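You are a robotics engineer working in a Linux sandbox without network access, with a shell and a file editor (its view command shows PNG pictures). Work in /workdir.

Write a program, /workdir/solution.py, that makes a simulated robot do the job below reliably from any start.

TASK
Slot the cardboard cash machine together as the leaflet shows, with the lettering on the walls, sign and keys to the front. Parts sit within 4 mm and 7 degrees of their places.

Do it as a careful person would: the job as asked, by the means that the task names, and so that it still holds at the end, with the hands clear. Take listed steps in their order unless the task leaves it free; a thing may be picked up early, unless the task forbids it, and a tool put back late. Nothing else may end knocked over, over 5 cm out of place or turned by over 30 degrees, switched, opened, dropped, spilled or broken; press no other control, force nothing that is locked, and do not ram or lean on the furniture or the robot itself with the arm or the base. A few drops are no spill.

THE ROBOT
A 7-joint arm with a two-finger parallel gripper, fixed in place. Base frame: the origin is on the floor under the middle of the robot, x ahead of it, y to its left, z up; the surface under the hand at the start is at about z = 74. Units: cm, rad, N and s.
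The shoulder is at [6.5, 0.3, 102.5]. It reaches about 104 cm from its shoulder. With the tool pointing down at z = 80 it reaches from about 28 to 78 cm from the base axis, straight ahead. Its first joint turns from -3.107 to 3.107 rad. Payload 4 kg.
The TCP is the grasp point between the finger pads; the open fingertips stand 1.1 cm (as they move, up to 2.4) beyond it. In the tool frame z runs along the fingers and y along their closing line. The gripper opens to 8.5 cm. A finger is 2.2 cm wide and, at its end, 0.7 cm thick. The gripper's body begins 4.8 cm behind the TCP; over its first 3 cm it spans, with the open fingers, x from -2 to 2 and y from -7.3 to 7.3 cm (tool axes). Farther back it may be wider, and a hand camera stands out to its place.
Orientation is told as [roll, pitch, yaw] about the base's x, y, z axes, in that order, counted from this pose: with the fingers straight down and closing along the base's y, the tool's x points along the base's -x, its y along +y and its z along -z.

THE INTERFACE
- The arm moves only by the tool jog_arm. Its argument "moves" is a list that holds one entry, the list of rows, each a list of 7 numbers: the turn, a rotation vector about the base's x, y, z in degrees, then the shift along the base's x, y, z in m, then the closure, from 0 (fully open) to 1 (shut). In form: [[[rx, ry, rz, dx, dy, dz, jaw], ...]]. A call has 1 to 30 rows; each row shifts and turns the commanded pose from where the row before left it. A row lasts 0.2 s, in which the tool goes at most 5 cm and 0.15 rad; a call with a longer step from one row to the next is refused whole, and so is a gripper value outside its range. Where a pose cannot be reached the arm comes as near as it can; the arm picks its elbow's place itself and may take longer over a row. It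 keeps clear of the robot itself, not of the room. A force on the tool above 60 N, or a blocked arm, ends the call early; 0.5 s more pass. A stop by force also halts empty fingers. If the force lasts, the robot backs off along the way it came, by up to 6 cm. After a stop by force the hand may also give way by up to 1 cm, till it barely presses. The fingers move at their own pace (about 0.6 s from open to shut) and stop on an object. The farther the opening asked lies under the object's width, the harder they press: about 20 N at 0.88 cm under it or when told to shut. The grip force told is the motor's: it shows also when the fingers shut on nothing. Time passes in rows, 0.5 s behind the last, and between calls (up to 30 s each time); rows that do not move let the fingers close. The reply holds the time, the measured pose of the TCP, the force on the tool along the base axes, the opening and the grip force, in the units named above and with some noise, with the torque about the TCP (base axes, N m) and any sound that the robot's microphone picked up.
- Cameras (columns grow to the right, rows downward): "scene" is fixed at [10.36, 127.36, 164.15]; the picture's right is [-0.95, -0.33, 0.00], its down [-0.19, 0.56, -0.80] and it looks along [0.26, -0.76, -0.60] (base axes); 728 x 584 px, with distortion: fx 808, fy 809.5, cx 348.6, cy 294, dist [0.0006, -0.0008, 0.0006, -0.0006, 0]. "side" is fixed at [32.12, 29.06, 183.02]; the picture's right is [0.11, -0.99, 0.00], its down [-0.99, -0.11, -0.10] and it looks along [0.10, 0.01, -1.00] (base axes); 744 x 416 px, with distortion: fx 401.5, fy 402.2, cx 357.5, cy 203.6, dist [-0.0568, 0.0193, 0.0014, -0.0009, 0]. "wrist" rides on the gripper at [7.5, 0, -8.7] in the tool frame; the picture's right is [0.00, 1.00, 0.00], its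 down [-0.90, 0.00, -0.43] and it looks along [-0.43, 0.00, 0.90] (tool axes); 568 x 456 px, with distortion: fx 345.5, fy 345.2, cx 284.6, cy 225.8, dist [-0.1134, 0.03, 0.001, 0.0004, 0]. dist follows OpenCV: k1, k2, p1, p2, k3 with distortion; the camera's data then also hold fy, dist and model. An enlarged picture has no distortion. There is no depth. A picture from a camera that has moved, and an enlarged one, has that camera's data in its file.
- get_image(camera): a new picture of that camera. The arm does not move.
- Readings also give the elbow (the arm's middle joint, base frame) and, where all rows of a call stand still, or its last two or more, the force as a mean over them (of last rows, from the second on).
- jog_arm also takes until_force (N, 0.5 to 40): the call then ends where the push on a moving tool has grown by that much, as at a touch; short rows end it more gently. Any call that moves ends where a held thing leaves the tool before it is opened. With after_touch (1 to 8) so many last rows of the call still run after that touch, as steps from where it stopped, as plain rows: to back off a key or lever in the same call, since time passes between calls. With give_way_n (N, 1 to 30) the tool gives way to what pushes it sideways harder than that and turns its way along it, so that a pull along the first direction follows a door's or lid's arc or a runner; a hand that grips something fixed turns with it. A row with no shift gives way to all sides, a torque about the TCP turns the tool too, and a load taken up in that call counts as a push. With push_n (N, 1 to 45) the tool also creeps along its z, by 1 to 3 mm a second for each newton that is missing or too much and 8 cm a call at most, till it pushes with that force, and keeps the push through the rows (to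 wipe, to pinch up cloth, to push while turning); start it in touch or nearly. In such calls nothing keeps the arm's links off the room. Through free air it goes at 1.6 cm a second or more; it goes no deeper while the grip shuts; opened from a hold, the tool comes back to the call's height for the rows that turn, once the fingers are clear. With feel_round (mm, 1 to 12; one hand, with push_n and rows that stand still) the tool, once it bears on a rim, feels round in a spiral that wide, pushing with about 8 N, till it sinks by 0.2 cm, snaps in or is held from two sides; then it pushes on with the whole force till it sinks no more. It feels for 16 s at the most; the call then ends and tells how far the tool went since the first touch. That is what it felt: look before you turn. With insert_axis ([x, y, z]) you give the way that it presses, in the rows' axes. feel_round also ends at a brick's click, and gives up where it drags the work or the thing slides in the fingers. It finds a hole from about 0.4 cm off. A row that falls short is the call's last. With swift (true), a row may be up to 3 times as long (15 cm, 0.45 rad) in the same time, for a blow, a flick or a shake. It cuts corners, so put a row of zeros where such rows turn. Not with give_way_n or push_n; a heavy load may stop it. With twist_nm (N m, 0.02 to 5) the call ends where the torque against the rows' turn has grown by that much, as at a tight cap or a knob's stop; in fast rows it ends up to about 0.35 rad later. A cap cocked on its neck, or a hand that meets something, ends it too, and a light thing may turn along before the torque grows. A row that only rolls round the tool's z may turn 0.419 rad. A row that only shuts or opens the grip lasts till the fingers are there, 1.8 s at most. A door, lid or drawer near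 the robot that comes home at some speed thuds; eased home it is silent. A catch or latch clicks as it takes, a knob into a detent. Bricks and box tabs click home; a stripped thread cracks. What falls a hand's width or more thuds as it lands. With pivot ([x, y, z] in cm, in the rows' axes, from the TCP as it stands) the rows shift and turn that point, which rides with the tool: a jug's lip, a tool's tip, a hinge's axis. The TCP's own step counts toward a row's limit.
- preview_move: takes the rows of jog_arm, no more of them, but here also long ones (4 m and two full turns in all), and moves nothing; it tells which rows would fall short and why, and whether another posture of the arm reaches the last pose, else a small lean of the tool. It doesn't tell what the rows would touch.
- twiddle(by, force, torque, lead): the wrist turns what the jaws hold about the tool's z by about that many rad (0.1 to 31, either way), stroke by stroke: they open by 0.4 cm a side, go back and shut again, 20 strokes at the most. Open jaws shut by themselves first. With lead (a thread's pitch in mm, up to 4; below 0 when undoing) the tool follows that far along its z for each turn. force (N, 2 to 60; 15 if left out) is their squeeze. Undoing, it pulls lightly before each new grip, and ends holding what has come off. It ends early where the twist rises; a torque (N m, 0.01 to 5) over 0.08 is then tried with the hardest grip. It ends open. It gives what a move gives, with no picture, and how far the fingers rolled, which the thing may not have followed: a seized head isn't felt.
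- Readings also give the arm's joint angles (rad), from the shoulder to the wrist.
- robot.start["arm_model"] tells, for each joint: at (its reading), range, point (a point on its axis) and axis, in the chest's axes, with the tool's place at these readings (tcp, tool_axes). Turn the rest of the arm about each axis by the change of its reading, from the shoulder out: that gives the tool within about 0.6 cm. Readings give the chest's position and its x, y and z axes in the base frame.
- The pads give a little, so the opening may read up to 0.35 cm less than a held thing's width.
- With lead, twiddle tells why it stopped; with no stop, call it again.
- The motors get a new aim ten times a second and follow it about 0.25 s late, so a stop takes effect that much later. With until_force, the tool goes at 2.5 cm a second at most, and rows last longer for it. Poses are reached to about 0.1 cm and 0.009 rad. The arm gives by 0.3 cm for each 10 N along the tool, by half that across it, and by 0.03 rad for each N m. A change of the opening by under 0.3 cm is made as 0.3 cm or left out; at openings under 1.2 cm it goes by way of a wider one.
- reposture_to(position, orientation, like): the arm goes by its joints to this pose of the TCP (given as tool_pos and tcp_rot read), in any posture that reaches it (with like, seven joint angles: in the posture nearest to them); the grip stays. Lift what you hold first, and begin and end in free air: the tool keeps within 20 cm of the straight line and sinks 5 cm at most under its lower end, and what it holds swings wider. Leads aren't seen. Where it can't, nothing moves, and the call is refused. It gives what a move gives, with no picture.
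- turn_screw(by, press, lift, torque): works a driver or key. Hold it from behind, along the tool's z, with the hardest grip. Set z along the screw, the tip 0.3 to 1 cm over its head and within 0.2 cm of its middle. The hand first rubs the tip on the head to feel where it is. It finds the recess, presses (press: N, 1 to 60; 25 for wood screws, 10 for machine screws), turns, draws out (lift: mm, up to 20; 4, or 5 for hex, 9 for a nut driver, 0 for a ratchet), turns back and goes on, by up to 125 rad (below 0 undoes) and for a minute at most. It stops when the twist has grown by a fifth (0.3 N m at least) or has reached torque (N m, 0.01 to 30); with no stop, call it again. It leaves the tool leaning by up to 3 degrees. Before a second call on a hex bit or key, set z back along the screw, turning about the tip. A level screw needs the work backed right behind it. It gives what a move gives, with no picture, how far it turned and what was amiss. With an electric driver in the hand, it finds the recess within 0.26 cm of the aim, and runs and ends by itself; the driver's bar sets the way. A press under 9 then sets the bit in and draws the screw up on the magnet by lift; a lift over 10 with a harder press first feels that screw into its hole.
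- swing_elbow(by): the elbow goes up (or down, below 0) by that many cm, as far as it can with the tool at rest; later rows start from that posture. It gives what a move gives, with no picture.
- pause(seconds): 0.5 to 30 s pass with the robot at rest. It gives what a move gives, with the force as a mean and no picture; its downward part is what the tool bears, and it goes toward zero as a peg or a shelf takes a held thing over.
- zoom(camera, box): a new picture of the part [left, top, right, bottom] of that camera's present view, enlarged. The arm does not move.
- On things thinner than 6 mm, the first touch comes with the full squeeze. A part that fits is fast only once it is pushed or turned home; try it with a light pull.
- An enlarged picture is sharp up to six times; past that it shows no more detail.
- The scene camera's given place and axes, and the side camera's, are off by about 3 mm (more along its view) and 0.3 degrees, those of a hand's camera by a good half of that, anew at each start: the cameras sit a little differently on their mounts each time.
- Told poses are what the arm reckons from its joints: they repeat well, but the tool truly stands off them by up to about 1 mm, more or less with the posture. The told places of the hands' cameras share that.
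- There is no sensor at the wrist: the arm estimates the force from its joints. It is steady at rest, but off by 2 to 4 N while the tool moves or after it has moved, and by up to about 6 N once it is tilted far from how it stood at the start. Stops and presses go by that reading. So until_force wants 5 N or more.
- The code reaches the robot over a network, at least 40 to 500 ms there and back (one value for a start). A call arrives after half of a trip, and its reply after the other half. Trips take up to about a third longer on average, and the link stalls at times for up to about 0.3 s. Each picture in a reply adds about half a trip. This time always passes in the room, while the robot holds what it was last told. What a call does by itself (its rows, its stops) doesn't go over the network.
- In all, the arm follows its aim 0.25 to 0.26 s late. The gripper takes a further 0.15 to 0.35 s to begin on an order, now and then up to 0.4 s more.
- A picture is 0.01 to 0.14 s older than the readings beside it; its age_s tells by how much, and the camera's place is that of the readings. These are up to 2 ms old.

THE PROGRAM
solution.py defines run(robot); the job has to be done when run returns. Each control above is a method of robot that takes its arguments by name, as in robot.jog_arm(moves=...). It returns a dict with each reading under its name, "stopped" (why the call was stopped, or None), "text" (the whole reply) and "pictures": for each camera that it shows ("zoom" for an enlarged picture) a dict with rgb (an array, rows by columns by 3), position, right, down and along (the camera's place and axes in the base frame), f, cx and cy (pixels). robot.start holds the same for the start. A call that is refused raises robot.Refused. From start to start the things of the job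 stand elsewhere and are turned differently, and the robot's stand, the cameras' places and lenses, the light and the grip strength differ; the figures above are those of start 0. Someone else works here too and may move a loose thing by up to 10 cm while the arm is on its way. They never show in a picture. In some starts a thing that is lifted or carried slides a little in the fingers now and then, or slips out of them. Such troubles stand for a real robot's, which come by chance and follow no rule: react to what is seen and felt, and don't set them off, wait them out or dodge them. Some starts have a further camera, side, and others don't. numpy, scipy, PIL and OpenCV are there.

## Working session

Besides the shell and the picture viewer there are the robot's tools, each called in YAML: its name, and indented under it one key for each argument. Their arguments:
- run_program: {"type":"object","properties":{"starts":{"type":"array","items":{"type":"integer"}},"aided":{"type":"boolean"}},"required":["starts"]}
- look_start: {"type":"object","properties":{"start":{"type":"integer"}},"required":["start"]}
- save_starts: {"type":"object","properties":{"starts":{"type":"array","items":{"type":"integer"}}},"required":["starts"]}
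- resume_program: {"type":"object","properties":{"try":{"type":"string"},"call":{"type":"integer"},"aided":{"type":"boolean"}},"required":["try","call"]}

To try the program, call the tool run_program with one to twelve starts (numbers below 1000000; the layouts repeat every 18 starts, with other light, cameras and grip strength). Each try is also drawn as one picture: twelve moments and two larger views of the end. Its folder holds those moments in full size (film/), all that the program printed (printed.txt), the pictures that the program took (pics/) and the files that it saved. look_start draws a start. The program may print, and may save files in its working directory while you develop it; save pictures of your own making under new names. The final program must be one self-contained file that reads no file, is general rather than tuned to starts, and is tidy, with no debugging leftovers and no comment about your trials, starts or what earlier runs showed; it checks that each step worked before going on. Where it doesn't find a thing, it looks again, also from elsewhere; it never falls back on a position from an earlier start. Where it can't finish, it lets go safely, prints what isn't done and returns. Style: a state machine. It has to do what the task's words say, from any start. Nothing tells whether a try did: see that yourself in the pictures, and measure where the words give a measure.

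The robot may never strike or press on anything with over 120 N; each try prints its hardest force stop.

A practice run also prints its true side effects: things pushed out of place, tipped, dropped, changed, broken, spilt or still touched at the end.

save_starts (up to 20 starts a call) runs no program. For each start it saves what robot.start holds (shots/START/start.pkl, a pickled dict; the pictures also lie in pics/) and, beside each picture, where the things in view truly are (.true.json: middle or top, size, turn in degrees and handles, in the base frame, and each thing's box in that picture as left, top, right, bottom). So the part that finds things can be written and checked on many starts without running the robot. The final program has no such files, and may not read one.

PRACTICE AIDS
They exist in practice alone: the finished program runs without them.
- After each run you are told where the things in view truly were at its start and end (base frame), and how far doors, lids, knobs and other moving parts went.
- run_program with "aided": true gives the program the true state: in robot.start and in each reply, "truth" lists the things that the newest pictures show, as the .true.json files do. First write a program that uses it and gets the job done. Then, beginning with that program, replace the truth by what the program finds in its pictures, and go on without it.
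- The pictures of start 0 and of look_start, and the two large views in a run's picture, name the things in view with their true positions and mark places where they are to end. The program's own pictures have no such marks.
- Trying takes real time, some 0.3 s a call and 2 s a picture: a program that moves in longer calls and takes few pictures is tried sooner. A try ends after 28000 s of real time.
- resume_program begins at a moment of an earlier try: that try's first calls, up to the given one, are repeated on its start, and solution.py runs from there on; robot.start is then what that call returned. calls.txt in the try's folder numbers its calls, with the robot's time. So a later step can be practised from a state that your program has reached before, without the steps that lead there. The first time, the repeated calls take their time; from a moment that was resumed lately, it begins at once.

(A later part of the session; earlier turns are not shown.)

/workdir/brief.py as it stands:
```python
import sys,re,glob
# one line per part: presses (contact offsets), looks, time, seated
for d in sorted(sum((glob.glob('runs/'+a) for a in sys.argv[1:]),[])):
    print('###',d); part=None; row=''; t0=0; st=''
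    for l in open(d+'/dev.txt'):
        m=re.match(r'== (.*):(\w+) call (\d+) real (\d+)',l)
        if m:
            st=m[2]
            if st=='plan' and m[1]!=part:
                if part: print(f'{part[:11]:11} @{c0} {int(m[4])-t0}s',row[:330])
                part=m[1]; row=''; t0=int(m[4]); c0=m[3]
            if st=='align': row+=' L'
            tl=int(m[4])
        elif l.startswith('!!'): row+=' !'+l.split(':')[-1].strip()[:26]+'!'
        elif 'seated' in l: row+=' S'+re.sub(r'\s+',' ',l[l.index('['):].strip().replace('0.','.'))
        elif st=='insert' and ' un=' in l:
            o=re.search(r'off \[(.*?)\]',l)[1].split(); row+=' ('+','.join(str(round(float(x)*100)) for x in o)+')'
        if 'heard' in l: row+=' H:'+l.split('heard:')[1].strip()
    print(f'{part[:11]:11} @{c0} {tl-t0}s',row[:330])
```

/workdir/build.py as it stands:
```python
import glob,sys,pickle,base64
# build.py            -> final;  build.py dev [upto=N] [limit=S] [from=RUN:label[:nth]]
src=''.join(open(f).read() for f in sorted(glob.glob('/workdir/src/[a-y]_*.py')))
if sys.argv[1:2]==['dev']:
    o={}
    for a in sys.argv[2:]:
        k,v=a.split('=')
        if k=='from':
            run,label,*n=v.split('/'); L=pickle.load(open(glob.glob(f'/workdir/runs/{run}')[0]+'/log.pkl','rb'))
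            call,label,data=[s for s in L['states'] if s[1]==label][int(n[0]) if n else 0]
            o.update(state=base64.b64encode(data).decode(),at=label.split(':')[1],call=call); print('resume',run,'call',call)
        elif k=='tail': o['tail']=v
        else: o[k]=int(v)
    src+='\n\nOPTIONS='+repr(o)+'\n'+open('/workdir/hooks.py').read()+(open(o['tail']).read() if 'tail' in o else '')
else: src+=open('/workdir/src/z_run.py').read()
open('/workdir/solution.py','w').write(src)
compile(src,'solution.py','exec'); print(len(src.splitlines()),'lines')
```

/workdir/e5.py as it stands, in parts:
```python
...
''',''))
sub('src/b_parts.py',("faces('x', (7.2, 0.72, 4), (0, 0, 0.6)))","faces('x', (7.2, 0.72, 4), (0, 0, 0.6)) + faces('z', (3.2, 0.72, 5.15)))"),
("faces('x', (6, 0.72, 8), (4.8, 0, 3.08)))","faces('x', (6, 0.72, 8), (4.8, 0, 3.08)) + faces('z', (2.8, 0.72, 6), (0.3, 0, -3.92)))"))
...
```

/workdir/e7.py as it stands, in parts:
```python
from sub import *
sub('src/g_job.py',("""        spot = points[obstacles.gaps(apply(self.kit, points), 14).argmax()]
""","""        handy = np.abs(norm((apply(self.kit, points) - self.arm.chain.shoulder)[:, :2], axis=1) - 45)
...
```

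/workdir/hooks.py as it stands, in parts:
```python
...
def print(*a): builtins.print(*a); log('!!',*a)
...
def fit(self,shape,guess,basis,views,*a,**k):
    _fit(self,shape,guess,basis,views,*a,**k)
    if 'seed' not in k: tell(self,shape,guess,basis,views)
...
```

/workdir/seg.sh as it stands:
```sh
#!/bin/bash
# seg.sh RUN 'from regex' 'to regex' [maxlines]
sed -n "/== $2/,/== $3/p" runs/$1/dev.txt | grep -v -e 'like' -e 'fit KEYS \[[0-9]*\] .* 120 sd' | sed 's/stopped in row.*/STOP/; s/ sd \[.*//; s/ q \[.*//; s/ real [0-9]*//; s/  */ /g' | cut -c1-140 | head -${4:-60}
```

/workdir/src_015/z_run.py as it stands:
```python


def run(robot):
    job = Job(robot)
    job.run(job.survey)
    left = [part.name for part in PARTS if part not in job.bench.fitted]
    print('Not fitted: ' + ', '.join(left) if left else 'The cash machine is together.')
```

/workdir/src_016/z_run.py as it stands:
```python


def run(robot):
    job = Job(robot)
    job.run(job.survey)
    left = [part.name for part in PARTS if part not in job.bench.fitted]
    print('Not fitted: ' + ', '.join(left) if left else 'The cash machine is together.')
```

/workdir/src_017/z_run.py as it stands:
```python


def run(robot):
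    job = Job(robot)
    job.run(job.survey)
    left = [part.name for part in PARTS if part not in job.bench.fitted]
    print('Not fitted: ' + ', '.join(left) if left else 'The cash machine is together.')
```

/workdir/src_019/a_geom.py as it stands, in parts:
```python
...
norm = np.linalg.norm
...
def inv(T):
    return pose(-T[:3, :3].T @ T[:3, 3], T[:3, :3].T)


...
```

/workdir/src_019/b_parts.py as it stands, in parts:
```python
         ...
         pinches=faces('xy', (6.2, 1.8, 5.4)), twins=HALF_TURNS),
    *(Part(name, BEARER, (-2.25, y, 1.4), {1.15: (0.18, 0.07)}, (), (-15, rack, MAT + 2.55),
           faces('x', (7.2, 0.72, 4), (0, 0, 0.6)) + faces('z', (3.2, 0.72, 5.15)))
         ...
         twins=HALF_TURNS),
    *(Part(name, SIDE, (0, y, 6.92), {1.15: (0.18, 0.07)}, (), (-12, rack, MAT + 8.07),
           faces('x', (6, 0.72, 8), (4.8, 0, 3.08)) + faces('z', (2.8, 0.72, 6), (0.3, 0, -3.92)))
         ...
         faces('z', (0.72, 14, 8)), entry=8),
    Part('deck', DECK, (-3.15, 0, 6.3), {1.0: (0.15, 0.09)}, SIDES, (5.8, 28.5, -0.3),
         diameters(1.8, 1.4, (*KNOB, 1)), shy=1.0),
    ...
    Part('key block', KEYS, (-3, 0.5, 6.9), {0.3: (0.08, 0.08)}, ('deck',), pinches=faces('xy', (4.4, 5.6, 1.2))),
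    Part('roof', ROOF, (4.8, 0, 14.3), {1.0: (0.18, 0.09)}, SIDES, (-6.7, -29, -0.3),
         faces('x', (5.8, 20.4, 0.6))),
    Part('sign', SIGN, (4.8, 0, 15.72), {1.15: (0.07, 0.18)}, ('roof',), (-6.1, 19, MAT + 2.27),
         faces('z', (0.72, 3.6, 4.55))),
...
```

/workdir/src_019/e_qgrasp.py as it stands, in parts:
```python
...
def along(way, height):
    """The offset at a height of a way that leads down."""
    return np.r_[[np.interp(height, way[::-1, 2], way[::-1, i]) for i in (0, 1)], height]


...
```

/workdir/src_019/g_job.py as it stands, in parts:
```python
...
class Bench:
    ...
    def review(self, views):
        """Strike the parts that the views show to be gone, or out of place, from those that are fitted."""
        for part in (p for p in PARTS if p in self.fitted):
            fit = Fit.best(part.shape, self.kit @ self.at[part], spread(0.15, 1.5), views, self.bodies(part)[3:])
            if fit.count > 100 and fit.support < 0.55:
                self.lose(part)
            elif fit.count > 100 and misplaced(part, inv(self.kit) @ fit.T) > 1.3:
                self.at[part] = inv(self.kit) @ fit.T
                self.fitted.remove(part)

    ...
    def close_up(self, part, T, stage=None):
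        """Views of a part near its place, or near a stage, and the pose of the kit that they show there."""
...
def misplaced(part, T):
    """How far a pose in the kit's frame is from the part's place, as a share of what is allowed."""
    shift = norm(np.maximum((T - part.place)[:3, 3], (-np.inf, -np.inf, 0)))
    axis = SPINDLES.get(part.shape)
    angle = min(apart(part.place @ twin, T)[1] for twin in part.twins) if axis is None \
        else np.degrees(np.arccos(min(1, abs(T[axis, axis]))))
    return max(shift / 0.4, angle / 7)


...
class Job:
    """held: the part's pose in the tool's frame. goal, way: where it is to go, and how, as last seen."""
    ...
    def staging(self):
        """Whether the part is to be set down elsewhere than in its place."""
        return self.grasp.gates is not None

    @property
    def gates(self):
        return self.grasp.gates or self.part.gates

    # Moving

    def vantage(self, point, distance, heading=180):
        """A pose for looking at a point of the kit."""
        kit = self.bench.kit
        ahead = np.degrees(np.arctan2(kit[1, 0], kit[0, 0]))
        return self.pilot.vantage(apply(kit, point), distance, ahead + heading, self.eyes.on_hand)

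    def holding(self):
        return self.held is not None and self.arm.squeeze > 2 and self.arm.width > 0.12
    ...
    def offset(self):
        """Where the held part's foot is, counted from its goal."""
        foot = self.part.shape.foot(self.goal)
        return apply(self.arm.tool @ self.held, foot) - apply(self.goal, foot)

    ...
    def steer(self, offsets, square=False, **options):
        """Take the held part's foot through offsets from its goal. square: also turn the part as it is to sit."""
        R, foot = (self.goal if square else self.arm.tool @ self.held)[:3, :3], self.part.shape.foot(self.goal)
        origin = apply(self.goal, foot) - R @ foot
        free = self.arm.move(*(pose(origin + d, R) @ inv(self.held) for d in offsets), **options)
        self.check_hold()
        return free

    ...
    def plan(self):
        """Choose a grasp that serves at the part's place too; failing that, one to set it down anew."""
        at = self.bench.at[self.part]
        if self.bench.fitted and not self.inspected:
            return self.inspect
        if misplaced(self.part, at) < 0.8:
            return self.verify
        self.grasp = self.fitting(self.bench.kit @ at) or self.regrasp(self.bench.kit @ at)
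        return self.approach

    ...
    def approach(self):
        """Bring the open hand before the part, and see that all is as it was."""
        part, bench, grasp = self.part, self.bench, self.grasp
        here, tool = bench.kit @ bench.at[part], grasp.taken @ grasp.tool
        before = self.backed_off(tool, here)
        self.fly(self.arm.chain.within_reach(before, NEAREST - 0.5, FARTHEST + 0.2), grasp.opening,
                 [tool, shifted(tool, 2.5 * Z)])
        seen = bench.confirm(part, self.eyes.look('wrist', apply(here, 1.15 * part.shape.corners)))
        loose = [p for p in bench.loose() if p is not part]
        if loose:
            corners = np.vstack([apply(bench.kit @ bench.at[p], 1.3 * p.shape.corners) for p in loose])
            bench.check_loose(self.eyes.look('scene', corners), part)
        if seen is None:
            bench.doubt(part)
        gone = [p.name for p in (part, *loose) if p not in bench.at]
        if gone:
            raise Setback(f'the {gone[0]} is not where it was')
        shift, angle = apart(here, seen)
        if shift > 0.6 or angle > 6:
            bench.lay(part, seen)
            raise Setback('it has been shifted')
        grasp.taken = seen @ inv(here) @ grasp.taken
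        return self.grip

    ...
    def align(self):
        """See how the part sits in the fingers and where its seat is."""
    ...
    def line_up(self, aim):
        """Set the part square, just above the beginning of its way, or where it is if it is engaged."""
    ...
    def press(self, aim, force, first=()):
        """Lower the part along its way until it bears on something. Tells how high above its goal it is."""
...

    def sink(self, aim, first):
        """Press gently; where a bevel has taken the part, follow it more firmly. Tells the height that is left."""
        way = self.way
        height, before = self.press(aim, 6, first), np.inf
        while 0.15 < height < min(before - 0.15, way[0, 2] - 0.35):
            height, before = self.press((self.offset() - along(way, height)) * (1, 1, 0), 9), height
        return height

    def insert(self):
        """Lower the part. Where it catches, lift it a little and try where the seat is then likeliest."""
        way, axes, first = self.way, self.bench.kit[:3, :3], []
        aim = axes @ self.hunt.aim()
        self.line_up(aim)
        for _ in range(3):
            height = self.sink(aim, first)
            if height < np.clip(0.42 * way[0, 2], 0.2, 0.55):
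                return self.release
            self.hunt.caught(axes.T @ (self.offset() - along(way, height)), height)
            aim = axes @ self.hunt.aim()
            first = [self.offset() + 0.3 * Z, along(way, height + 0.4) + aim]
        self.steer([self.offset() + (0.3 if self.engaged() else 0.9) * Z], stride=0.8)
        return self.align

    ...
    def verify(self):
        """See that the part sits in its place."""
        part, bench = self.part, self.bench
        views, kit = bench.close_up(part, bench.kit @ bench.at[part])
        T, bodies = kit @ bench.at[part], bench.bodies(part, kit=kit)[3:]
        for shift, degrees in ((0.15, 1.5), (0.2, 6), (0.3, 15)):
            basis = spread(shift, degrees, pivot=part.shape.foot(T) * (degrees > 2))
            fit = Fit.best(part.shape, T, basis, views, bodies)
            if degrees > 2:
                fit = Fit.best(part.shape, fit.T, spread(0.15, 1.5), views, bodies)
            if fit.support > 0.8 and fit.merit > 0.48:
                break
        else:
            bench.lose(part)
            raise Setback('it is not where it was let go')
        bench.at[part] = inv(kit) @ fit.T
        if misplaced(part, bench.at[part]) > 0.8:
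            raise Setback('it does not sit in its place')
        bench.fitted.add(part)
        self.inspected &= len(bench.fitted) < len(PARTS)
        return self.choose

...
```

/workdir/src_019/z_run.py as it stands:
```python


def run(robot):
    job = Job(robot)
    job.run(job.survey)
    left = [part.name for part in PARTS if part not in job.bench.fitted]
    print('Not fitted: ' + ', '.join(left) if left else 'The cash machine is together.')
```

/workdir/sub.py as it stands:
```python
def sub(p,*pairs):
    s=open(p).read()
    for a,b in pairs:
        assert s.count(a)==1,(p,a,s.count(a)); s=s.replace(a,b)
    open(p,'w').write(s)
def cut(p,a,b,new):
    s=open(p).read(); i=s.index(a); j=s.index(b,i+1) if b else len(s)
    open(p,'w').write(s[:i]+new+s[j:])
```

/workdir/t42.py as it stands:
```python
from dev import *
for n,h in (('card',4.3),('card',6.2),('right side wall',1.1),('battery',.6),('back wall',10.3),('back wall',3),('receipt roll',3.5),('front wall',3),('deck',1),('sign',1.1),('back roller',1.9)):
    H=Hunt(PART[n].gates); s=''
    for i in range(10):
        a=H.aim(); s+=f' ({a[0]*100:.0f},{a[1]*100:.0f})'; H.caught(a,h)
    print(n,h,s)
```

```bash
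cd /workdir && python brief.py '01[679]*' '018_start[12]*' 2>/dev/null | grep -e 'right side' | sed 's/@.*s  / /' | cut -c1-150;  python brief.py '01[679]*' '018_start[12]*' 2>/dev/null | grep -e 'left side' | sed 's/@.*s  / /' | cut -c1-120; grep -h -A3 'right side wall:plan' runs/01[6789]*/dev.txt | grep choose_grasp | cut -c19-110 | sort | uniq -c | sort -rn | head
```

```text
right side   L L (2,0,9) S[-.03 -.05 -.05 -.23 -.05 .13]
right side   L (8,-2,93) (-12,3,88) (-7,-1,-5) S[-.02 -.08 .08 .20 -.08 .17]
right side   L (9,1,110) (-6,-3,13) S[-.02 -.10 .02 .13 -.03 .13]
right side   L (6,2,97) (-3,-1,99) (-11,-20,119) L (3,-2,104) (-6,7,4) S[-.09 -.08 .00 .02 .22 .05]
right side   L (-9,11,114) (-1,-7,81) (4,0,99) L (-1,0,103) (14,4,109) (-21,-2,102) L (-1,-5,88) (20,18,118) (5,-14,101) L (32,-9,115) (-18,10,118) (-
right side   L (6,2,104) (-10,1,105) (0,-5,5) S[-.06 -.09 .13 .05 -.01 .04]
right side   L (2,3,-2) S[-.00 -.04 .06 -.53 .06 .08]
right side   L (-2,-3,7) S[ .02 -.08 .10 .15 -.14 .15]
right side   L (-6,2,121) (6,-7,102) (6,7,119) L (1,3,111) (-9,-12,-3) S[-.07 -.08 .06 .11 -.13 .03]
right side   L (-4,-1,6) S[-.04 -.11 .06 .06 -.11 .27]
right side   L (6,2,109) (-14,2,113) (1,-5,13) S[-.02 -.06 .07 .29 -.11 .11]
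right side   L (-8,2,109) (2,-5,11) S[ .03 -.09 .03 .14 -.22 .11]
right side   L (-6,0,6) S[-.05 -.10 -.01 .06 .02 -.09]
right side   L (1,-4,5) S[ .00 -.01 .09 .94 .30 .35]
right side   L (-5,-4,-1) S[ .03 -.08 .07 -.32 -.12 -.32]
right side   L (1,-1,99) (1,1,108) (0,-2,95) L (-3,2,44) (3,2,0) S[-.04 -.07 -.04 .32 -.26 .29]
right side   L (-2,9,117) (4,-13,3) S[-.00 -.10 .08 .10 -.20 -.00]
left side w  L (1,2,97) (-3,-9,-2) S[-.05 -.01 -.02 -.07 .22 .49]
left side w  L (11,-4,108) (-1,2,10) S[-.10 -.06 -.01 .17 .10 .10]
left side w  L (-6,-8,95) (7,10,127) (-3,-3,10) S[-.04 -.03 .02 .26 .12 .50]
left side w  L (4,5,94) (-1,1,0) S[-.01 -.02 -.00 .02 .03 .33]
left side w  L (3,-1,3) S[-.06 -.01 .02 .04 -.12 .21]
left side w  L (-4,1,80) (2,4,84) (8,-8,97) L (3,-4,95) (-5,8,3) S[-.13 .04 .04 -.13 .06 .28]
left side w  L (-2,-2,-7) S[-.09 .03 -.01 -.09 .11 .38]
left side w  L (3,-3,98) (0,4,12) S[-.04 -.01 .03 -.09 -.17 .25]
left side w  L (-2,-5,89) (7,3,95) (-9,1,84) L (4,2,94) (-4,-1,2) S[-.09 .01 .07 -.11 .04 .42]
left side w  L (3,1,98) (2,4,93) (-5,-5,-1) S[-.04 -.03 .03 -.03 -.07 .30]
left side w  L (-2,-1,88) (4,0,92) (-4,17,108) L (-1,-1,91) (-3,-12,-7) S[ .04 -.14 -.02 .17 .08 .16]
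left side w  L (5,-6,0) S[ .02 -.08 .02 .24 .22 .13]
left side w  L (-8,-5,-2) S[-.13 .01 .02 -.15 -.04 .18]
left side w  L (2,4,113) (-4,-4,102) (3,-2,100) L (-3,14,111) (-5,-18,-6) S[-.06 -.15 -.00 .19 .08 .03]
left side w  L (-8,-1,-6) S[ .01 -.11 -.12 .03 .13 -.18]
left side w  L (1,2,89) (-1,3,0) S[-.05 .08 -.07 -.84 -.21 .18]
left side w  L (-5,6,99) (-6,-2,89) (15,-10,117) L (-8,4,96) (23,-5,121) (-13,-10,123) L (6,16,123) (13,-5,122) (10,9,12
      3 c1.37 w0.6 o1.6 r1.7 tcp[ 1.12  0.00 -0.10] z[ 0.50  0.00 -0.87] cam[0.87 0.00 0.50] 1s
      2 c1.39 w0.6 o1.6 r1.7 tcp[0.67 0.00 0.96] z[ 0.26  0.00 -0.97] cam[0.97 0.00 0.26] 2s
      1 c1.83 w0.6 o1.6 r1.7 tcp[ 1.41  0.00 -0.08] z[ 0.71  0.00 -0.71] cam[0.71 0.00 0.71] 1s
      1 c1.68 w0.6 o2.8 r1.7 tcp[ 1.28  0.00 -0.15] z[ 0.61  0.00 -0.79] cam[0.79 0.00 0.61] 0s
      1 c1.64 w0.6 o1.6 r1.7 tcp[ 1.28  0.00 -0.15] z[ 0.61  0.00 -0.79] cam[0.79 0.00 0.61] 3s
      1 c1.58 w0.6 o1.6 r1.7 tcp[ 1.28  0.00 -0.15] z[ 0.61  0.00 -0.79] cam[0.79 0.00 0.61] 1s
      1 c1.51 w0.6 o1.6 r1.7 tcp[ 1.28  0.00 -0.15] z[ 0.61  0.00 -0.79] cam[0.79 0.00 0.61] 2s
      1 c1.42 w0.6 o1.6 r1.3 tcp[ 1.03  0.00 -0.11] z[ 0.38  0.00 -0.92] cam[0.92 0.00 0.38] 1s
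      1 c1.39 w0.6 o1.6 r1.7 tcp[0.67 0.00 0.96] z[ 0.26  0.00 -0.97] cam[0.97 0.00 0.26] 3s
      1 c1.39 w0.6 o1.6 r1.7 tcp[0.67 0.00 0.96] z[ 0.26  0.00 -0.97] cam[0.97 0.00 0.26] 1s
```

```bash
cd /workdir && cat > tail1.py <<'E'

def experiment(self):
    axes=self.bench.kit[:3,:3]; seat=np.array([-0.2,0.03,0])
    self.line_up(axes@seat)
    def probe(dx,dy,force=6,**k):
        aim=axes@(seat+(dx,dy,0))
        self.steer([self.offset()*(1,1,0)+1.6*Z,aim+1.6*Z],stride=.6); a=axes.T@self.offset()
        self.steer([aim+z*Z for z in np.arange(1.45,0.3,-0.15)],until_force=force); b=axes.T@self.offset()
        print('P',dx,dy,force,(100*(a-seat))[:2].round(),(100*(b-seat)).round())
    for d in (0,.08,-.08,.16,-.16,.24,-.24,.32): probe(d,0)
    for d in (0,.06,-.06,.12,-.12,.18,-.18,.26): probe(0,d)
    for f in (10,15):
        for dx,dy in ((.12,0),(-.12,0),(.2,0),(0,.12),(0,-.12),(0,.2)): probe(dx,dy,f)
    self.align(); raise Halt
Job.insert=experiment
E
python build.py dev "from=019_start44/left side wall:insert/0" tail=tail1.py; sed -n 270,274p runs/019_start44/calls.txt
```

```text
resume 019_start44 call 272
2344 lines
270 422.9 s jog_arm
271 423.1 s zoom
272 423.4 s zoom
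273 426.1 s jog_arm
274 428.3 s jog_arm
```

resume_program:
  try: "019_start44"
  call: 272

```text
start 44: the program ran to its end; ended at 521 s after 59 calls; force stops 0; side effects: cm side0 is still touched; picture: runs/020_start44/film.png
truly, at the start (base frame, cm): yellow motor middle [39.5, 17.5, 75.7], turned 0.0 degrees; red battery middle [38.5, 12.5, 77.2], turned -90.0 degrees; card sleeve middle [39.0, -4.1, 77.5], turned 130.0 degrees; white receipt roll middle [30.2, 14.6, 75.1], turned 96.0 degrees; roller bearer middle [40.0, 63.5, 77.4], turned 0.0 degrees; roller bearer middle [40.0, 59.3, 77.4], turned 0.0 degrees; note roller middle [37.0, 51.5, 76.3], turned 0.0 degrees; note roller middle [42.0, 51.5, 76.3], turned 0.0 degrees; play money bundle middle [37.5, 32.1, 75.4], turned -93.0 degrees; side wall middle [43.0, 72.5, 82.9], turned 0.0 degrees; side wall middle [43.0, 68.0, 82.9], turned 0.0 degrees; front wall middle [55.0, 5.0, 77.8], turned -90.0 degrees; back wall middle [65.0, 5.0, 81.8], turned -90.0 degrees; screen panel middle [60.0, 5.0, 78.8], turned -90.0 degrees; deck panel middle [60.8, 62.5, 77.0], turned -90.0 degrees; key block middle [36.4, 24.8, 75.4], turned -80.0 degrees
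truly, at the end (base frame, cm): yellow motor middle [52.2, 30.8, 76.9], turned 0.0 degrees; red battery middle [59.5, 30.1, 78.4], turned 90.0 degrees; card sleeve middle [52.1, 27.6, 78.7], turned 91.0 degrees; white receipt roll middle [59.7, 37.0, 78.1], turned 113.0 degrees; roller bearer middle [52.7, 40.8, 78.0], turned 0.0 degrees; roller bearer middle [52.8, 33.6, 78.0], turned 0.0 degrees; note roller middle [54.9, 37.3, 79.0], turned -179.0 degrees; note roller middle [50.6, 37.3, 79.0], turned -179.0 degrees; play money bundle middle [53.0, 37.2, 80.5], turned -90.0 degrees; side wall middle [54.9, 42.9, 84.7], turned 0.0 degrees; side wall middle [55.0, 25.5, 83.5], turned 0.0 degrees; front wall middle [55.0, 5.0, 77.8], turned -90.0 degrees; back wall middle [65.0, 5.0, 81.8], turned -90.0 degrees; screen panel middle [60.0, 5.0, 78.8], turned -90.0 degrees; deck panel middle [60.9, 62.5, 77.0], turned -90.0 degrees; key block middle [36.4, 24.8, 75.4], turned -80.0 degrees
P 0 0 6 [-9.00  6.00] [ 8.00 -5.00 46.00]
P 0.08 0 6 [ 1.00 -3.00] [ 12.00  -0.00 100.00]
P -0.08 0 6 [-4.00 11.00] [-4.00 -9.00 46.00]
P 0.16 0 6 [2.00 2.00] [ 13.00  -4.00 101.00]
P -0.16 0 6 [-11.00   3.00] [-4.00 -3.00 96.00]
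P 0.24 0 6 [16.00  5.00] [ 32.00  -3.00 122.00]
P -0.24 0 6 [-32.00  -2.00] [-5.00 -4.00 50.00]
P 0.32 0 6 [10.00 13.00] [ 32.00  -7.00 122.00]
P 0 0 6 [1.00 6.00] [ 3.00 -6.00 40.00]
P 0 0.06 6 [3.00 9.00] [ 0.00 -4.00 93.00]
P 0 -0.06 6 [-1.00  8.00] [-2.00 -9.00 42.00]
P 0 0.12 6 [ 4.00 13.00] [ -4.00   9.00 128.00]
P 0 -0.12 6 [  5.00 -13.00] [ -4.00 -11.00  38.00]
P 0 0.18 6 [ 2.00 19.00] [ -2.00  17.00 123.00]
P 0 -0.18 6 [ -1.00 -19.00] [  3.00 -11.00  43.00]
P 0 0.26 6 [-7.00 22.00] [  3.00  24.00 124.00]
P 0.12 0 10 [12.00  2.00] [ 5.00 -4.00 89.00]
P -0.12 0 10 [-3.00  4.00] [-6.00 -4.00 44.00]
P 0.2 0 10 [10.00 -4.00] [ 20.00   3.00 115.00]
P 0 0.12 10 [ 5.00 11.00] [  0.00  14.00 124.00]
P 0 -0.12 10 [ -1.00 -13.00] [ -1.00 -11.00  40.00]
P 0 0.2 10 [-3.00 16.00] [  7.00  23.00 124.00]
P 0.12 0 15 [ 5.00 -3.00] [ 13.00   1.00 102.00]
P -0.12 0 15 [-0.00 -1.00] [-6.00 -0.00 47.00]
P 0.2 0 15 [6.00 8.00] [ 6.00  1.00 96.00]
P 0 0.12 15 [13.00  1.00] [  6.00  19.00 121.00]
P 0 -0.12 15 [ 2.00 13.00] [ -4.00 -17.00  17.00]
P 0 0.2 15 [-5.00 -9.00] [  6.00  37.00 120.00]
fitted 10 sim 520.2 real 924
```

```bash
cd /workdir && cat > tail1.py <<'E'

def experiment(self):
    axes=self.bench.kit[:3,:3]; seat=np.array([-0.22,-0.06,0])
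    self.line_up(axes@seat)
    def probe(dx,dy,r,deep):
        aim=axes@(seat+(dx,dy,0))
        self.steer([self.offset()*(1,1,0)+1.6*Z,aim+1.6*Z],stride=.6)
        self.steer([aim+z*Z for z in np.arange(1.45,0.3,-0.15)],until_force=6); b=self.offset()
        if b[2]<.7: print('P',dx,dy,(100*(axes.T@b-seat)).round()); return
        a=np.radians(np.arange(13)*60)
        self.steer([b-.06*Z,*(b+np.c_[r*np.cos(a),r*np.sin(a),-np.linspace(.08,deep,13)]),b-deep*Z]); c=self.offset()
        self.steer([c*(1,1,0)+z*Z for z in np.arange(c[2]-.1,0.3,-0.15)],until_force=6)
        print('P',dx,dy,r,deep,(100*(axes.T@b-seat)).round(),(100*(axes.T@c-seat)).round(),(100*(axes.T@self.offset()-seat)).round())
    for r,deep in ((.1,.25),(.16,.25),(.16,.4)):
        for dx,dy in ((0,.1),(0,-.1),(.15,0),(-.15,0),(.1,.1),(0,.2),(.3,0)): probe(dx,dy,r,deep)
        self.steer([self.offset()*(1,1,0)+1.9*Z]); self.looks=0; self.align()
    raise Halt
Job.insert=experiment
E
python build.py dev "from=019_start44/left side wall:insert/0" tail=tail1.py
```

```text
resume 019_start44 call 272
2347 lines
```

resume_program:
  try: "019_start44"
  call: 272

```text
start 44: the program ran to its end; ended at 585 s after 84 calls; force stops 0; side effects: cm side0 is still touched; picture: runs/021_start44/film.png
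truly, at the start (base frame, cm): yellow motor middle [39.5, 17.5, 75.7], turned 0.0 degrees; red battery middle [38.5, 12.5, 77.2], turned -90.0 degrees; card sleeve middle [39.0, -4.1, 77.5], turned 130.0 degrees; white receipt roll middle [30.2, 14.6, 75.1], turned 96.0 degrees; roller bearer middle [40.0, 63.5, 77.4], turned 0.0 degrees; roller bearer middle [40.0, 59.3, 77.4], turned 0.0 degrees; note roller middle [37.0, 51.5, 76.3], turned 0.0 degrees; note roller middle [42.0, 51.5, 76.3], turned 0.0 degrees; play money bundle middle [37.5, 32.1, 75.4], turned -93.0 degrees; side wall middle [43.0, 72.5, 82.9], turned 0.0 degrees; side wall middle [43.0, 68.0, 82.9], turned 0.0 degrees; front wall middle [55.0, 5.0, 77.8], turned -90.0 degrees; back wall middle [65.0, 5.0, 81.8], turned -90.0 degrees; screen panel middle [60.0, 5.0, 78.8], turned -90.0 degrees; deck panel middle [60.8, 62.5, 77.0], turned -90.0 degrees; key block middle [36.4, 24.8, 75.4], turned -80.0 degrees
truly, at the end (base frame, cm): yellow motor middle [52.2, 31.0, 76.9], turned 0.0 degrees; red battery middle [59.5, 30.1, 78.4], turned 90.0 degrees; card sleeve middle [52.1, 27.7, 78.7], turned 90.0 degrees; white receipt roll middle [59.7, 37.1, 78.1], turned 113.0 degrees; roller bearer middle [52.7, 40.8, 78.0], turned 0.0 degrees; roller bearer middle [52.7, 33.7, 78.0], turned 0.0 degrees; note roller middle [54.9, 37.4, 79.0], turned -180.0 degrees; note roller middle [50.6, 37.4, 79.0], turned -180.0 degrees; play money bundle middle [53.0, 37.2, 80.5], turned -90.0 degrees; side wall middle [55.2, 42.5, 85.3], turned 0.0 degrees; side wall middle [54.9, 25.5, 83.5], turned 0.0 degrees; front wall middle [55.0, 5.0, 77.8], turned -90.0 degrees; back wall middle [65.0, 5.0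, 81.8], turned -90.0 degrees; screen panel middle [60.0, 5.0, 78.8], turned -90.0 degrees; deck panel middle [60.9, 62.5, 77.0], turned -90.0 degrees; key block middle [36.4, 24.8, 75.4], turned -80.0 degrees
P 0 0.1 [ 0.00  4.00 37.00]
P 0 -0.1 0.1 0.25 [  6.00 -15.00 121.00] [  9.00  -6.00 104.00] [ 9.00 -6.00 98.00]
P 0.15 0 0.1 0.25 [ 14.00   6.00 104.00] [ 17.00   8.00 101.00] [16.00  7.00 95.00]
P -0.15 0 [ 1.00  0.00 45.00]
P 0.1 0.1 [10.00  6.00 43.00]
P 0 0.2 0.1 0.25 [  3.00  17.00 118.00] [  4.00  11.00 101.00] [ 5.00 13.00 94.00]
P 0.3 0 0.1 0.25 [ 31.00  -5.00 124.00] [ 25.00  -2.00 104.00] [16.00 -4.00 90.00]
P 0 0.1 0.16 0.25 [ 5.00  8.00 88.00] [-3.00  9.00 64.00] [-3.00 16.00 41.00]
P 0 -0.1 0.16 0.25 [ -3.00  -8.00 124.00] [ -1.00  -7.00 121.00] [ -4.00 -10.00 122.00]
P 0.15 0 0.16 0.25 [ 15.00  -4.00 119.00] [ 17.00  -0.00 100.00] [11.00  2.00 45.00]
P -0.15 0 [-6.00  5.00 41.00]
P 0.1 0.1 0.16 0.25 [10.00  9.00 98.00] [15.00 11.00 95.00] [ 8.00 11.00 85.00]
P 0 0.2 0.16 0.25 [-3.00 12.00 94.00] [ 0.00 17.00 92.00] [ 3.00 18.00 85.00]
P 0.3 0 0.16 0.25 [ 35.00 -13.00 122.00] [ 34.00  -9.00 121.00] [ 29.00  -9.00 120.00]
P 0 0.1 [ 4.00  8.00 42.00]
P 0 -0.1 0.16 0.4 [ -3.00 -15.00 120.00] [ -1.00  -7.00 118.00] [-1.00 -3.00  8.00]
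P 0.15 0 0.16 0.4 [13.00  1.00 94.00] [20.00 -3.00 51.00] [21.00 -4.00 44.00]
P -0.15 0 0.16 0.4 [-18.00   2.00 121.00] [-2.00 -2.00 77.00] [-2.00  1.00 46.00]
P 0.1 0.1 0.16 0.4 [10.00  7.00 92.00] [15.00 11.00 53.00] [11.00  8.00 40.00]
P 0 0.2 0.16 0.4 [ 4.00 13.00 89.00] [13.00 13.00 45.00] [11.00 13.00 45.00]
P 0.3 0 0.16 0.4 [ 32.00  -8.00 120.00] [ 32.00   6.00 118.00] [ 34.00  -0.00 119.00]
fitted 10 sim 584.6 real 482
```

```bash
cd /workdir && grep -e 'jog 15 t' -e 'fit SIDE' runs/021_start44/dev.txt | sed 's/ t [0-9.]* / /; s/ w 0.*//; s/ sd.*//' | cut -c1-120; grep -h 'hardest\|force' runs/021_start44/printed.txt | head -3
```

```text
   278 jog 15 off [-0.13 -0.12  1.04] rot [ 0.09 -0.07  0.25] F [0.9, 0.3, 2.0]
   282 jog 15 off [-0.05  0.02  1.01] rot [-0.16 -0.36  0.22] F [-1.0, -2.0, 4.6]
   290 jog 15 off [-0.18  0.05  1.01] rot [-0.30 -0.18  0.16] F [1.4, -2.1, 0.6]
   294 jog 15 off [ 0.03 -0.08  1.04] rot [ 0.09 -0.19  0.14] F [-0.3, -0.4, 1.1]
     fit SIDE [297, 298] [ 0.06 -0.00  0.07  0.01 -0.28 -0.06] 0.95/0.60 379
     fit SIDE [297, 298] [ 0.05  0.02  0.08  0.07 -0.23  0.04] 0.95/0.62 376
     fit SIDE [297, 298] [-0.00  0.01  0.00  0.06  0.05  0.08] 0.97/0.63 379
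   301 jog 15 off [-0.25  0.03  0.64] rot [ 0.09 -0.29  0.33] F [0.9, -1.4, -0.3]
   305 jog 15 off [-0.23 -0.13  1.21] rot [ 0.16 -0.18  0.30] F [-0.2, -1.1, 5.1]
   309 jog 15 off [-0.05 -0.06  1.00] rot [ 0.16 -0.29  0.30] F [2.8, -1.3, 0.4]
   315 jog 15 off [-0.07  0.05  0.95] rot [ 0.05 -0.58  0.23] F [1.5, -3.6, 3.2]
   319 jog 15 off [-0.22  0.11  0.92] rot [-0.01 -0.69  0.25] F [2.3, -2.8, 4.4]
   323 jog 15 off [ 0.12 -0.15  1.21] rot [ 0.09 -0.12  0.21] F [2.0, -1.9, 4.2]
     fit SIDE [326, 327] [ 0.08  0.00  0.05  0.12 -0.15  0.02] 0.95/0.62 379
     fit SIDE [326, 327] [ 0.05  0.02  0.07 -0.10 -0.41  0.09] 0.98/0.62 381
     fit SIDE [326, 327] [-0.02  0.01  0.01 -0.02  0.09  0.08] 0.97/0.64 374
   332 jog 15 off [-0.23 -0.13  1.18] rot [ 0.34 -0.12  0.24] F [1.3, -2.6, 7.4]
   336 jog 15 off [-0.02 -0.09  0.51] rot [ 0.34 -0.12  0.24] F [0.5, -0.8, 0.3]
   340 jog 15 off [-0.24 -0.08  0.77] rot [ 0.34 -0.41  0.24] F [3.9, -0.4, 0.2]
   344 jog 15 off [-0.07  0.05  0.53] rot [ 0.17 -0.00  0.24] F [2.8, -2.2, 0.4]
   348 jog 15 off [-0.09  0.07  0.45] rot [ 0.10 -0.23  0.15] F [2.4, -3.0, 0.9]
   352 jog 15 off [ 0.10 -0.00  1.18] rot [ 0.41 -0.29  0.27] F [1.1, -1.8, 8.5]
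     fit SIDE [355, 356] [ 0.01  0.01  0.11 -0.18 -0.41  0.17] 0.98/0.65 372
     fit SIDE [355, 356] [ 0.02  0.01  0.11 -0.20 -0.46  0.17] 0.98/0.65 372
     fit SIDE [355, 356] [-0.01 -0.00  0.00 -0.00  0.02  0.00] 0.99/0.65 372
```

```bash
cd /workdir && ./seg.sh 019_start44 'card:plan' 'key block:plan' 200 | grep -e '^==' -e 'fit CARD' -e seated -e '!!' -e choose_grasp -e 'un=' -e 'like' | sed 's/ t [0-9.]* / /; s/ w 0.*//' | cut -c1-120 | head -60; grep -h 'seated card ' runs/01[6789]*/dev.txt | grep -v sleeve;  grep -h 'seated front wall' runs/01[6789]*/dev.txt | awk '$6>0.15 || $7>0.15'; grep -h 'fit CARD' -A0 -B0 runs/01[6789]*/dev.txt | wc -l
```

```text
== card:plan call 404
 choose_grasp c1.13 w0.3 o1.3 r1.3 tcp[0.00 0.00 5.37] z[-0.00 0.00 -1.00] cam[ 1.00 0.00 -0.00] 1s
== card:approach call 404
 fit CARD [407] [-0.10 0.07 -0.04 6.68 -0.06 -0.54] 0.98/0.71 205
!! card: it has been shifted
== card:recover call 408
== card:choose call 409 mem 392
== card:plan call 409
== card:inspect call 409
== card:choose call 419 mem 392
== card:plan call 419
 choose_grasp c1.15 w0.3 o1.3 r1.3 tcp[0.00 0.00 5.37] z[-0.00 0.00 -1.00] cam[ 1.00 0.00 -0.00] 0s
== card:approach call 419
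 fit CARD [422] [-0.04 -0.05 0.00 -0.05 0.27 0.49] 0.96/0.80 160
== card:grip call 423
 425 jog 6 un=7 [39.43, 0.95, 84.65] F [0.0, -0.5, 0.0] w 1.28 0.0 2s 
 426 jog 2 un=7 [39.51, 1.11, 84.16] F [0.0, -1.5, 0.7] w 1.28 0.0 1s 
== card:carry call 428
== card:align call 430
 fit CARD [431, 432] [-0.01 0.03 0.06 -0.03 -0.08 0.10] 0.98/0.68 358
 fit CARD [431, 432] [-0.02 0.03 0.13 0.00 -0.07 0.11] 0.99/0.68 359
 fit CARD [431, 432] [ 0.00 -0.00 0.00 -0.02 -0.01 0.04] 0.99/0.68 359
== card:insert call 432
 434 jog 20 un=6 off [0.02 0.08 4.34] rot [-0.49 0.03 0.30] F [-0.4, -0.7, 1.8]
 435 jog 19 un=9 off [0.01 0.15 4.33] rot [-0.26 -0.03 0.30] F [0.3, -0.6, 1.4]
 436 jog 20 un=6 off [ 0.02 -0.07 0.14] rot [-0.26 -0.03 0.30] F [-1.6, -0.8, 3.9]
 437 jog 3 un=6 off [ 0.00 -0.02 0.16] rot [-0.37 -0.03 0.30] F [-2.0, -1.0, 1.0]
 438 jog 4 un=9 off [-0.06 0.00 0.16] rot [-0.26 -0.03 0.30] F [-0.7, -0.3, 0.9]
== card:release call 438
== card:verify call 440
 fit CARD [441, 442] [-0.04 0.05 -0.02 0.54 0.24 -0.30] 0.92/0.69 189
!! card: it does not sit in its place
== card:recover call 442
== card:choose call 443 mem 392
== card:plan call 443
== card:inspect call 443
== card:choose call 453 mem 392
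== card:plan call 453
 choose_grasp c1.37 w0.3 o1.3 r1.3 tcp[-1.37 0.00 5.25] z[ 0.26 0.00 -0.97] cam[-0.97 0.00 -0.26] 0s
== card:approach call 453
 fit CARD [456] [-0.10 -0.12 -0.03 0.03 -0.06 0.01] 0.96/0.75 108
 fit CARD [456] [-0.09 -0.14 -0.05 -0.25 -0.01 -0.02] 0.98/0.76 98
 fit CARD [456] [ 0.00 -0.00 -0.01 -0.02 0.01 -0.01] 0.98/0.75 98
== card:grip call 457
 459 jog 6 un=7 [50.36, 27.78, 86.86] F [0.1, -1.7, 0.7] w 1.24 0.0 2s 
 460 jog 1 un=7 [50.46, 27.79, 86.48] F [-0.6, -1.4, 0.6] w 1.24 0.0 1s 
== card:align call 461
 fit CARD [462, 463] [ 0.08 0.05 -0.09 -0.07 0.41 0.09] 0.99/0.75 140
 fit CARD [462, 463] [ 0.14 0.05 -0.13 -0.07 0.36 0.08] 0.99/0.75 136
 fit CARD [462, 463] [ 0.00 -0.00 -0.00 -0.04 0.02 0.01] 0.99/0.74 138
== card:insert call 463
 465 jog 3 un=6 off [ 0.01 -0.01 0.07] rot [-0.19 0.35 0.16] F [-1.2, -0.9, 0.6]
== card:release call 465
== card:verify call 467
 fit CARD [468, 469] [ 0.10 -0.02 -0.06 0.33 0.01 -0.28] 0.99/0.73 197
 seated card [0.11 0.04 0.01 0.15 0.24 0.04]
== card:choose call 469 mem 392
== key block:plan call 469
     seated card [ 0.02 -0.05 -0.07 -0.95  1.02  1.04]
     seated card [-0.12  0.02 -0.58 -4.05  2.94 -0.46]
     seated card [ 0.11 -0.00 -0.07 -0.69  0.21  0.10]
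     seated card [ 0.04  0.05  0.02 -1.88 -0.06  0.19]
     seated card [ 0.14  0.07  0.00  0.43 -0.79  0.71]
     seated card [ 0.06  0.17  0.03 -0.05 -0.59  0.08]
     seated card [ 0.02  0.07  0.05 -1.56  0.55  0.32]
     seated card [ 0.13  0.07  0.02 -0.28 -1.40  0.41]
     seated card [ 0.06  0.07  0.11  0.33  0.24 -0.15]
     seated card [ 0.12  0.11 -0.01 -1.19 -0.18  0.23]
     seated card [ 0.08  0.04  0.00 -1.00 -0.04  0.37]
     seated card [ 0.11  0.14 -0.04  0.65 -1.13  0.40]
     seated card [ 0.01 -0.00 -0.08 -0.65 -0.11 -0.08]
     seated card [-0.06  0.13 -0.01  1.13 -0.16 -0.19]
     seated card [ 0.08  0.11  0.01 -0.05 -0.89  0.16]
     seated card [ 0.12  0.05  0.04 -2.26  0.37  0.18]
     seated card [0.11 0.04 0.01 0.15 0.24 0.04]
     seated front wall [-0.02  0.01  0.27  1.58  0.42  0.35]
203
```

```bash
cd /workdir && cat > e1.py <<'E'
from sub import *
cut('src/g_job.py',"    def sink(self, aim, first):","    def insert(self):",'''    def wriggle(self):
        """Work a caught part round a small circle while it is pushed a little lower."""
        start, angles = self.offset(), np.radians(60 * np.arange(13))
        helix = np.c_[0.17 * np.cos(angles), 0.17 * np.sin(angles), -np.linspace(0.08, 0.42, 13)]
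        self.steer(start + np.vstack([-0.06 * Z, helix, -0.42 * Z]))

    def sink(self, aim, first):
        """Press gently; where the part catches, wriggle it in or follow its bevel. Tells the height that is left."""
        way = self.way
        height, before = self.press(aim, 6, first), np.inf
        while 0.15 < height < before - 0.15 and (height > 0.7 or height < way[0, 2] - 0.35):
            if height > 0.7:
                self.wriggle()
            height, before = self.press((self.offset() - along(way, self.offset()[2])) * (1, 1, 0), 8), height
        return height

''')
sub('src/g_job.py',
("    shift = norm(np.maximum((T - part.place)[:3, 3], (-np.inf, -np.inf, 0)))","    shift = norm(np.maximum((T - part.place)[:3, 3], (-np.inf, -np.inf, 0)) * (1, 1, 1.5))"),
("is from the part's place, as a share of what is allowed.","is from the part's place, as a share of what is allowed. Sitting proud counts more."),
("misplaced(part, inv(self.kit) @ fit.T) > 1.3","misplaced(part, inv(self.kit) @ fit.T) > 1.5"),
("        if misplaced(self.part, at) < 0.8:\n","        if self.seated():\n"),
("        if misplaced(part, bench.at[part]) > 0.8:\n","        if not self.seated():\n"),
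("    # Moving\n","""    def seated(self):
        return misplaced(self.part, self.bench.at[self.part]) < 0.8 + 0.05 * self.setbacks[self.part]

    # Moving
"""),
("""        views, kit = bench.close_up(part, bench.kit @ bench.at[part])
        T, bodies = kit @ bench.at[part], bench.bodies(part, kit=kit)[3:]
""","""        T = bench.kit @ bench.at[part]
        views, kit = bench.close_up(part, T)
        bodies = bench.bodies(part, kit=kit)[3:]
"""),
("if shift > 0.6 or angle > 6:","if shift > 0.6 or angle > 8:"),
)
sub('src/b_parts.py',
("(-2.25, y, 1.4), {1.15: (0.18, 0.07)}","(-2.25, y, 1.4), {1.15: (0.2, 0.13)}"),
("(0, y, 6.92), {1.15: (0.18, 0.07)}","(0, y, 6.92), {1.15: (0.2, 0.13)}"),
("{1.0: (0.15, 0.09)}","{1.0: (0.18, 0.14)}"),("{1.0: (0.18, 0.09)}","{1.0: (0.2, 0.14)}"),("{1.15: (0.07, 0.18)}","{1.15: (0.13, 0.2)}"))
E
python e1.py; python t42.py | head -4;  python build.py dev limit=3600 patience=8
```

```text
card 4.3  (0,0) (0,0) (-9,-6) (9,9) (18,-6) (-12,9) (18,6) (-9,-6) (12,-9) (-15,6)
card 6.2  (0,0) (0,0) (3,12) (0,-15) (-30,0) (30,-3) (-12,21) (-18,-21) (30,18) (24,-24)
right side wall 1.1  (0,0) (0,0) (0,-15) (0,15) (33,0) (-33,0) (-15,-24) (15,24) (24,-24) (-24,24)
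battery 0.6  (0,0) (0,0) (0,0) (-3,-6) (3,9) (12,-3) (-12,3) (0,-15) (-3,15) (15,6)
2341 lines
```

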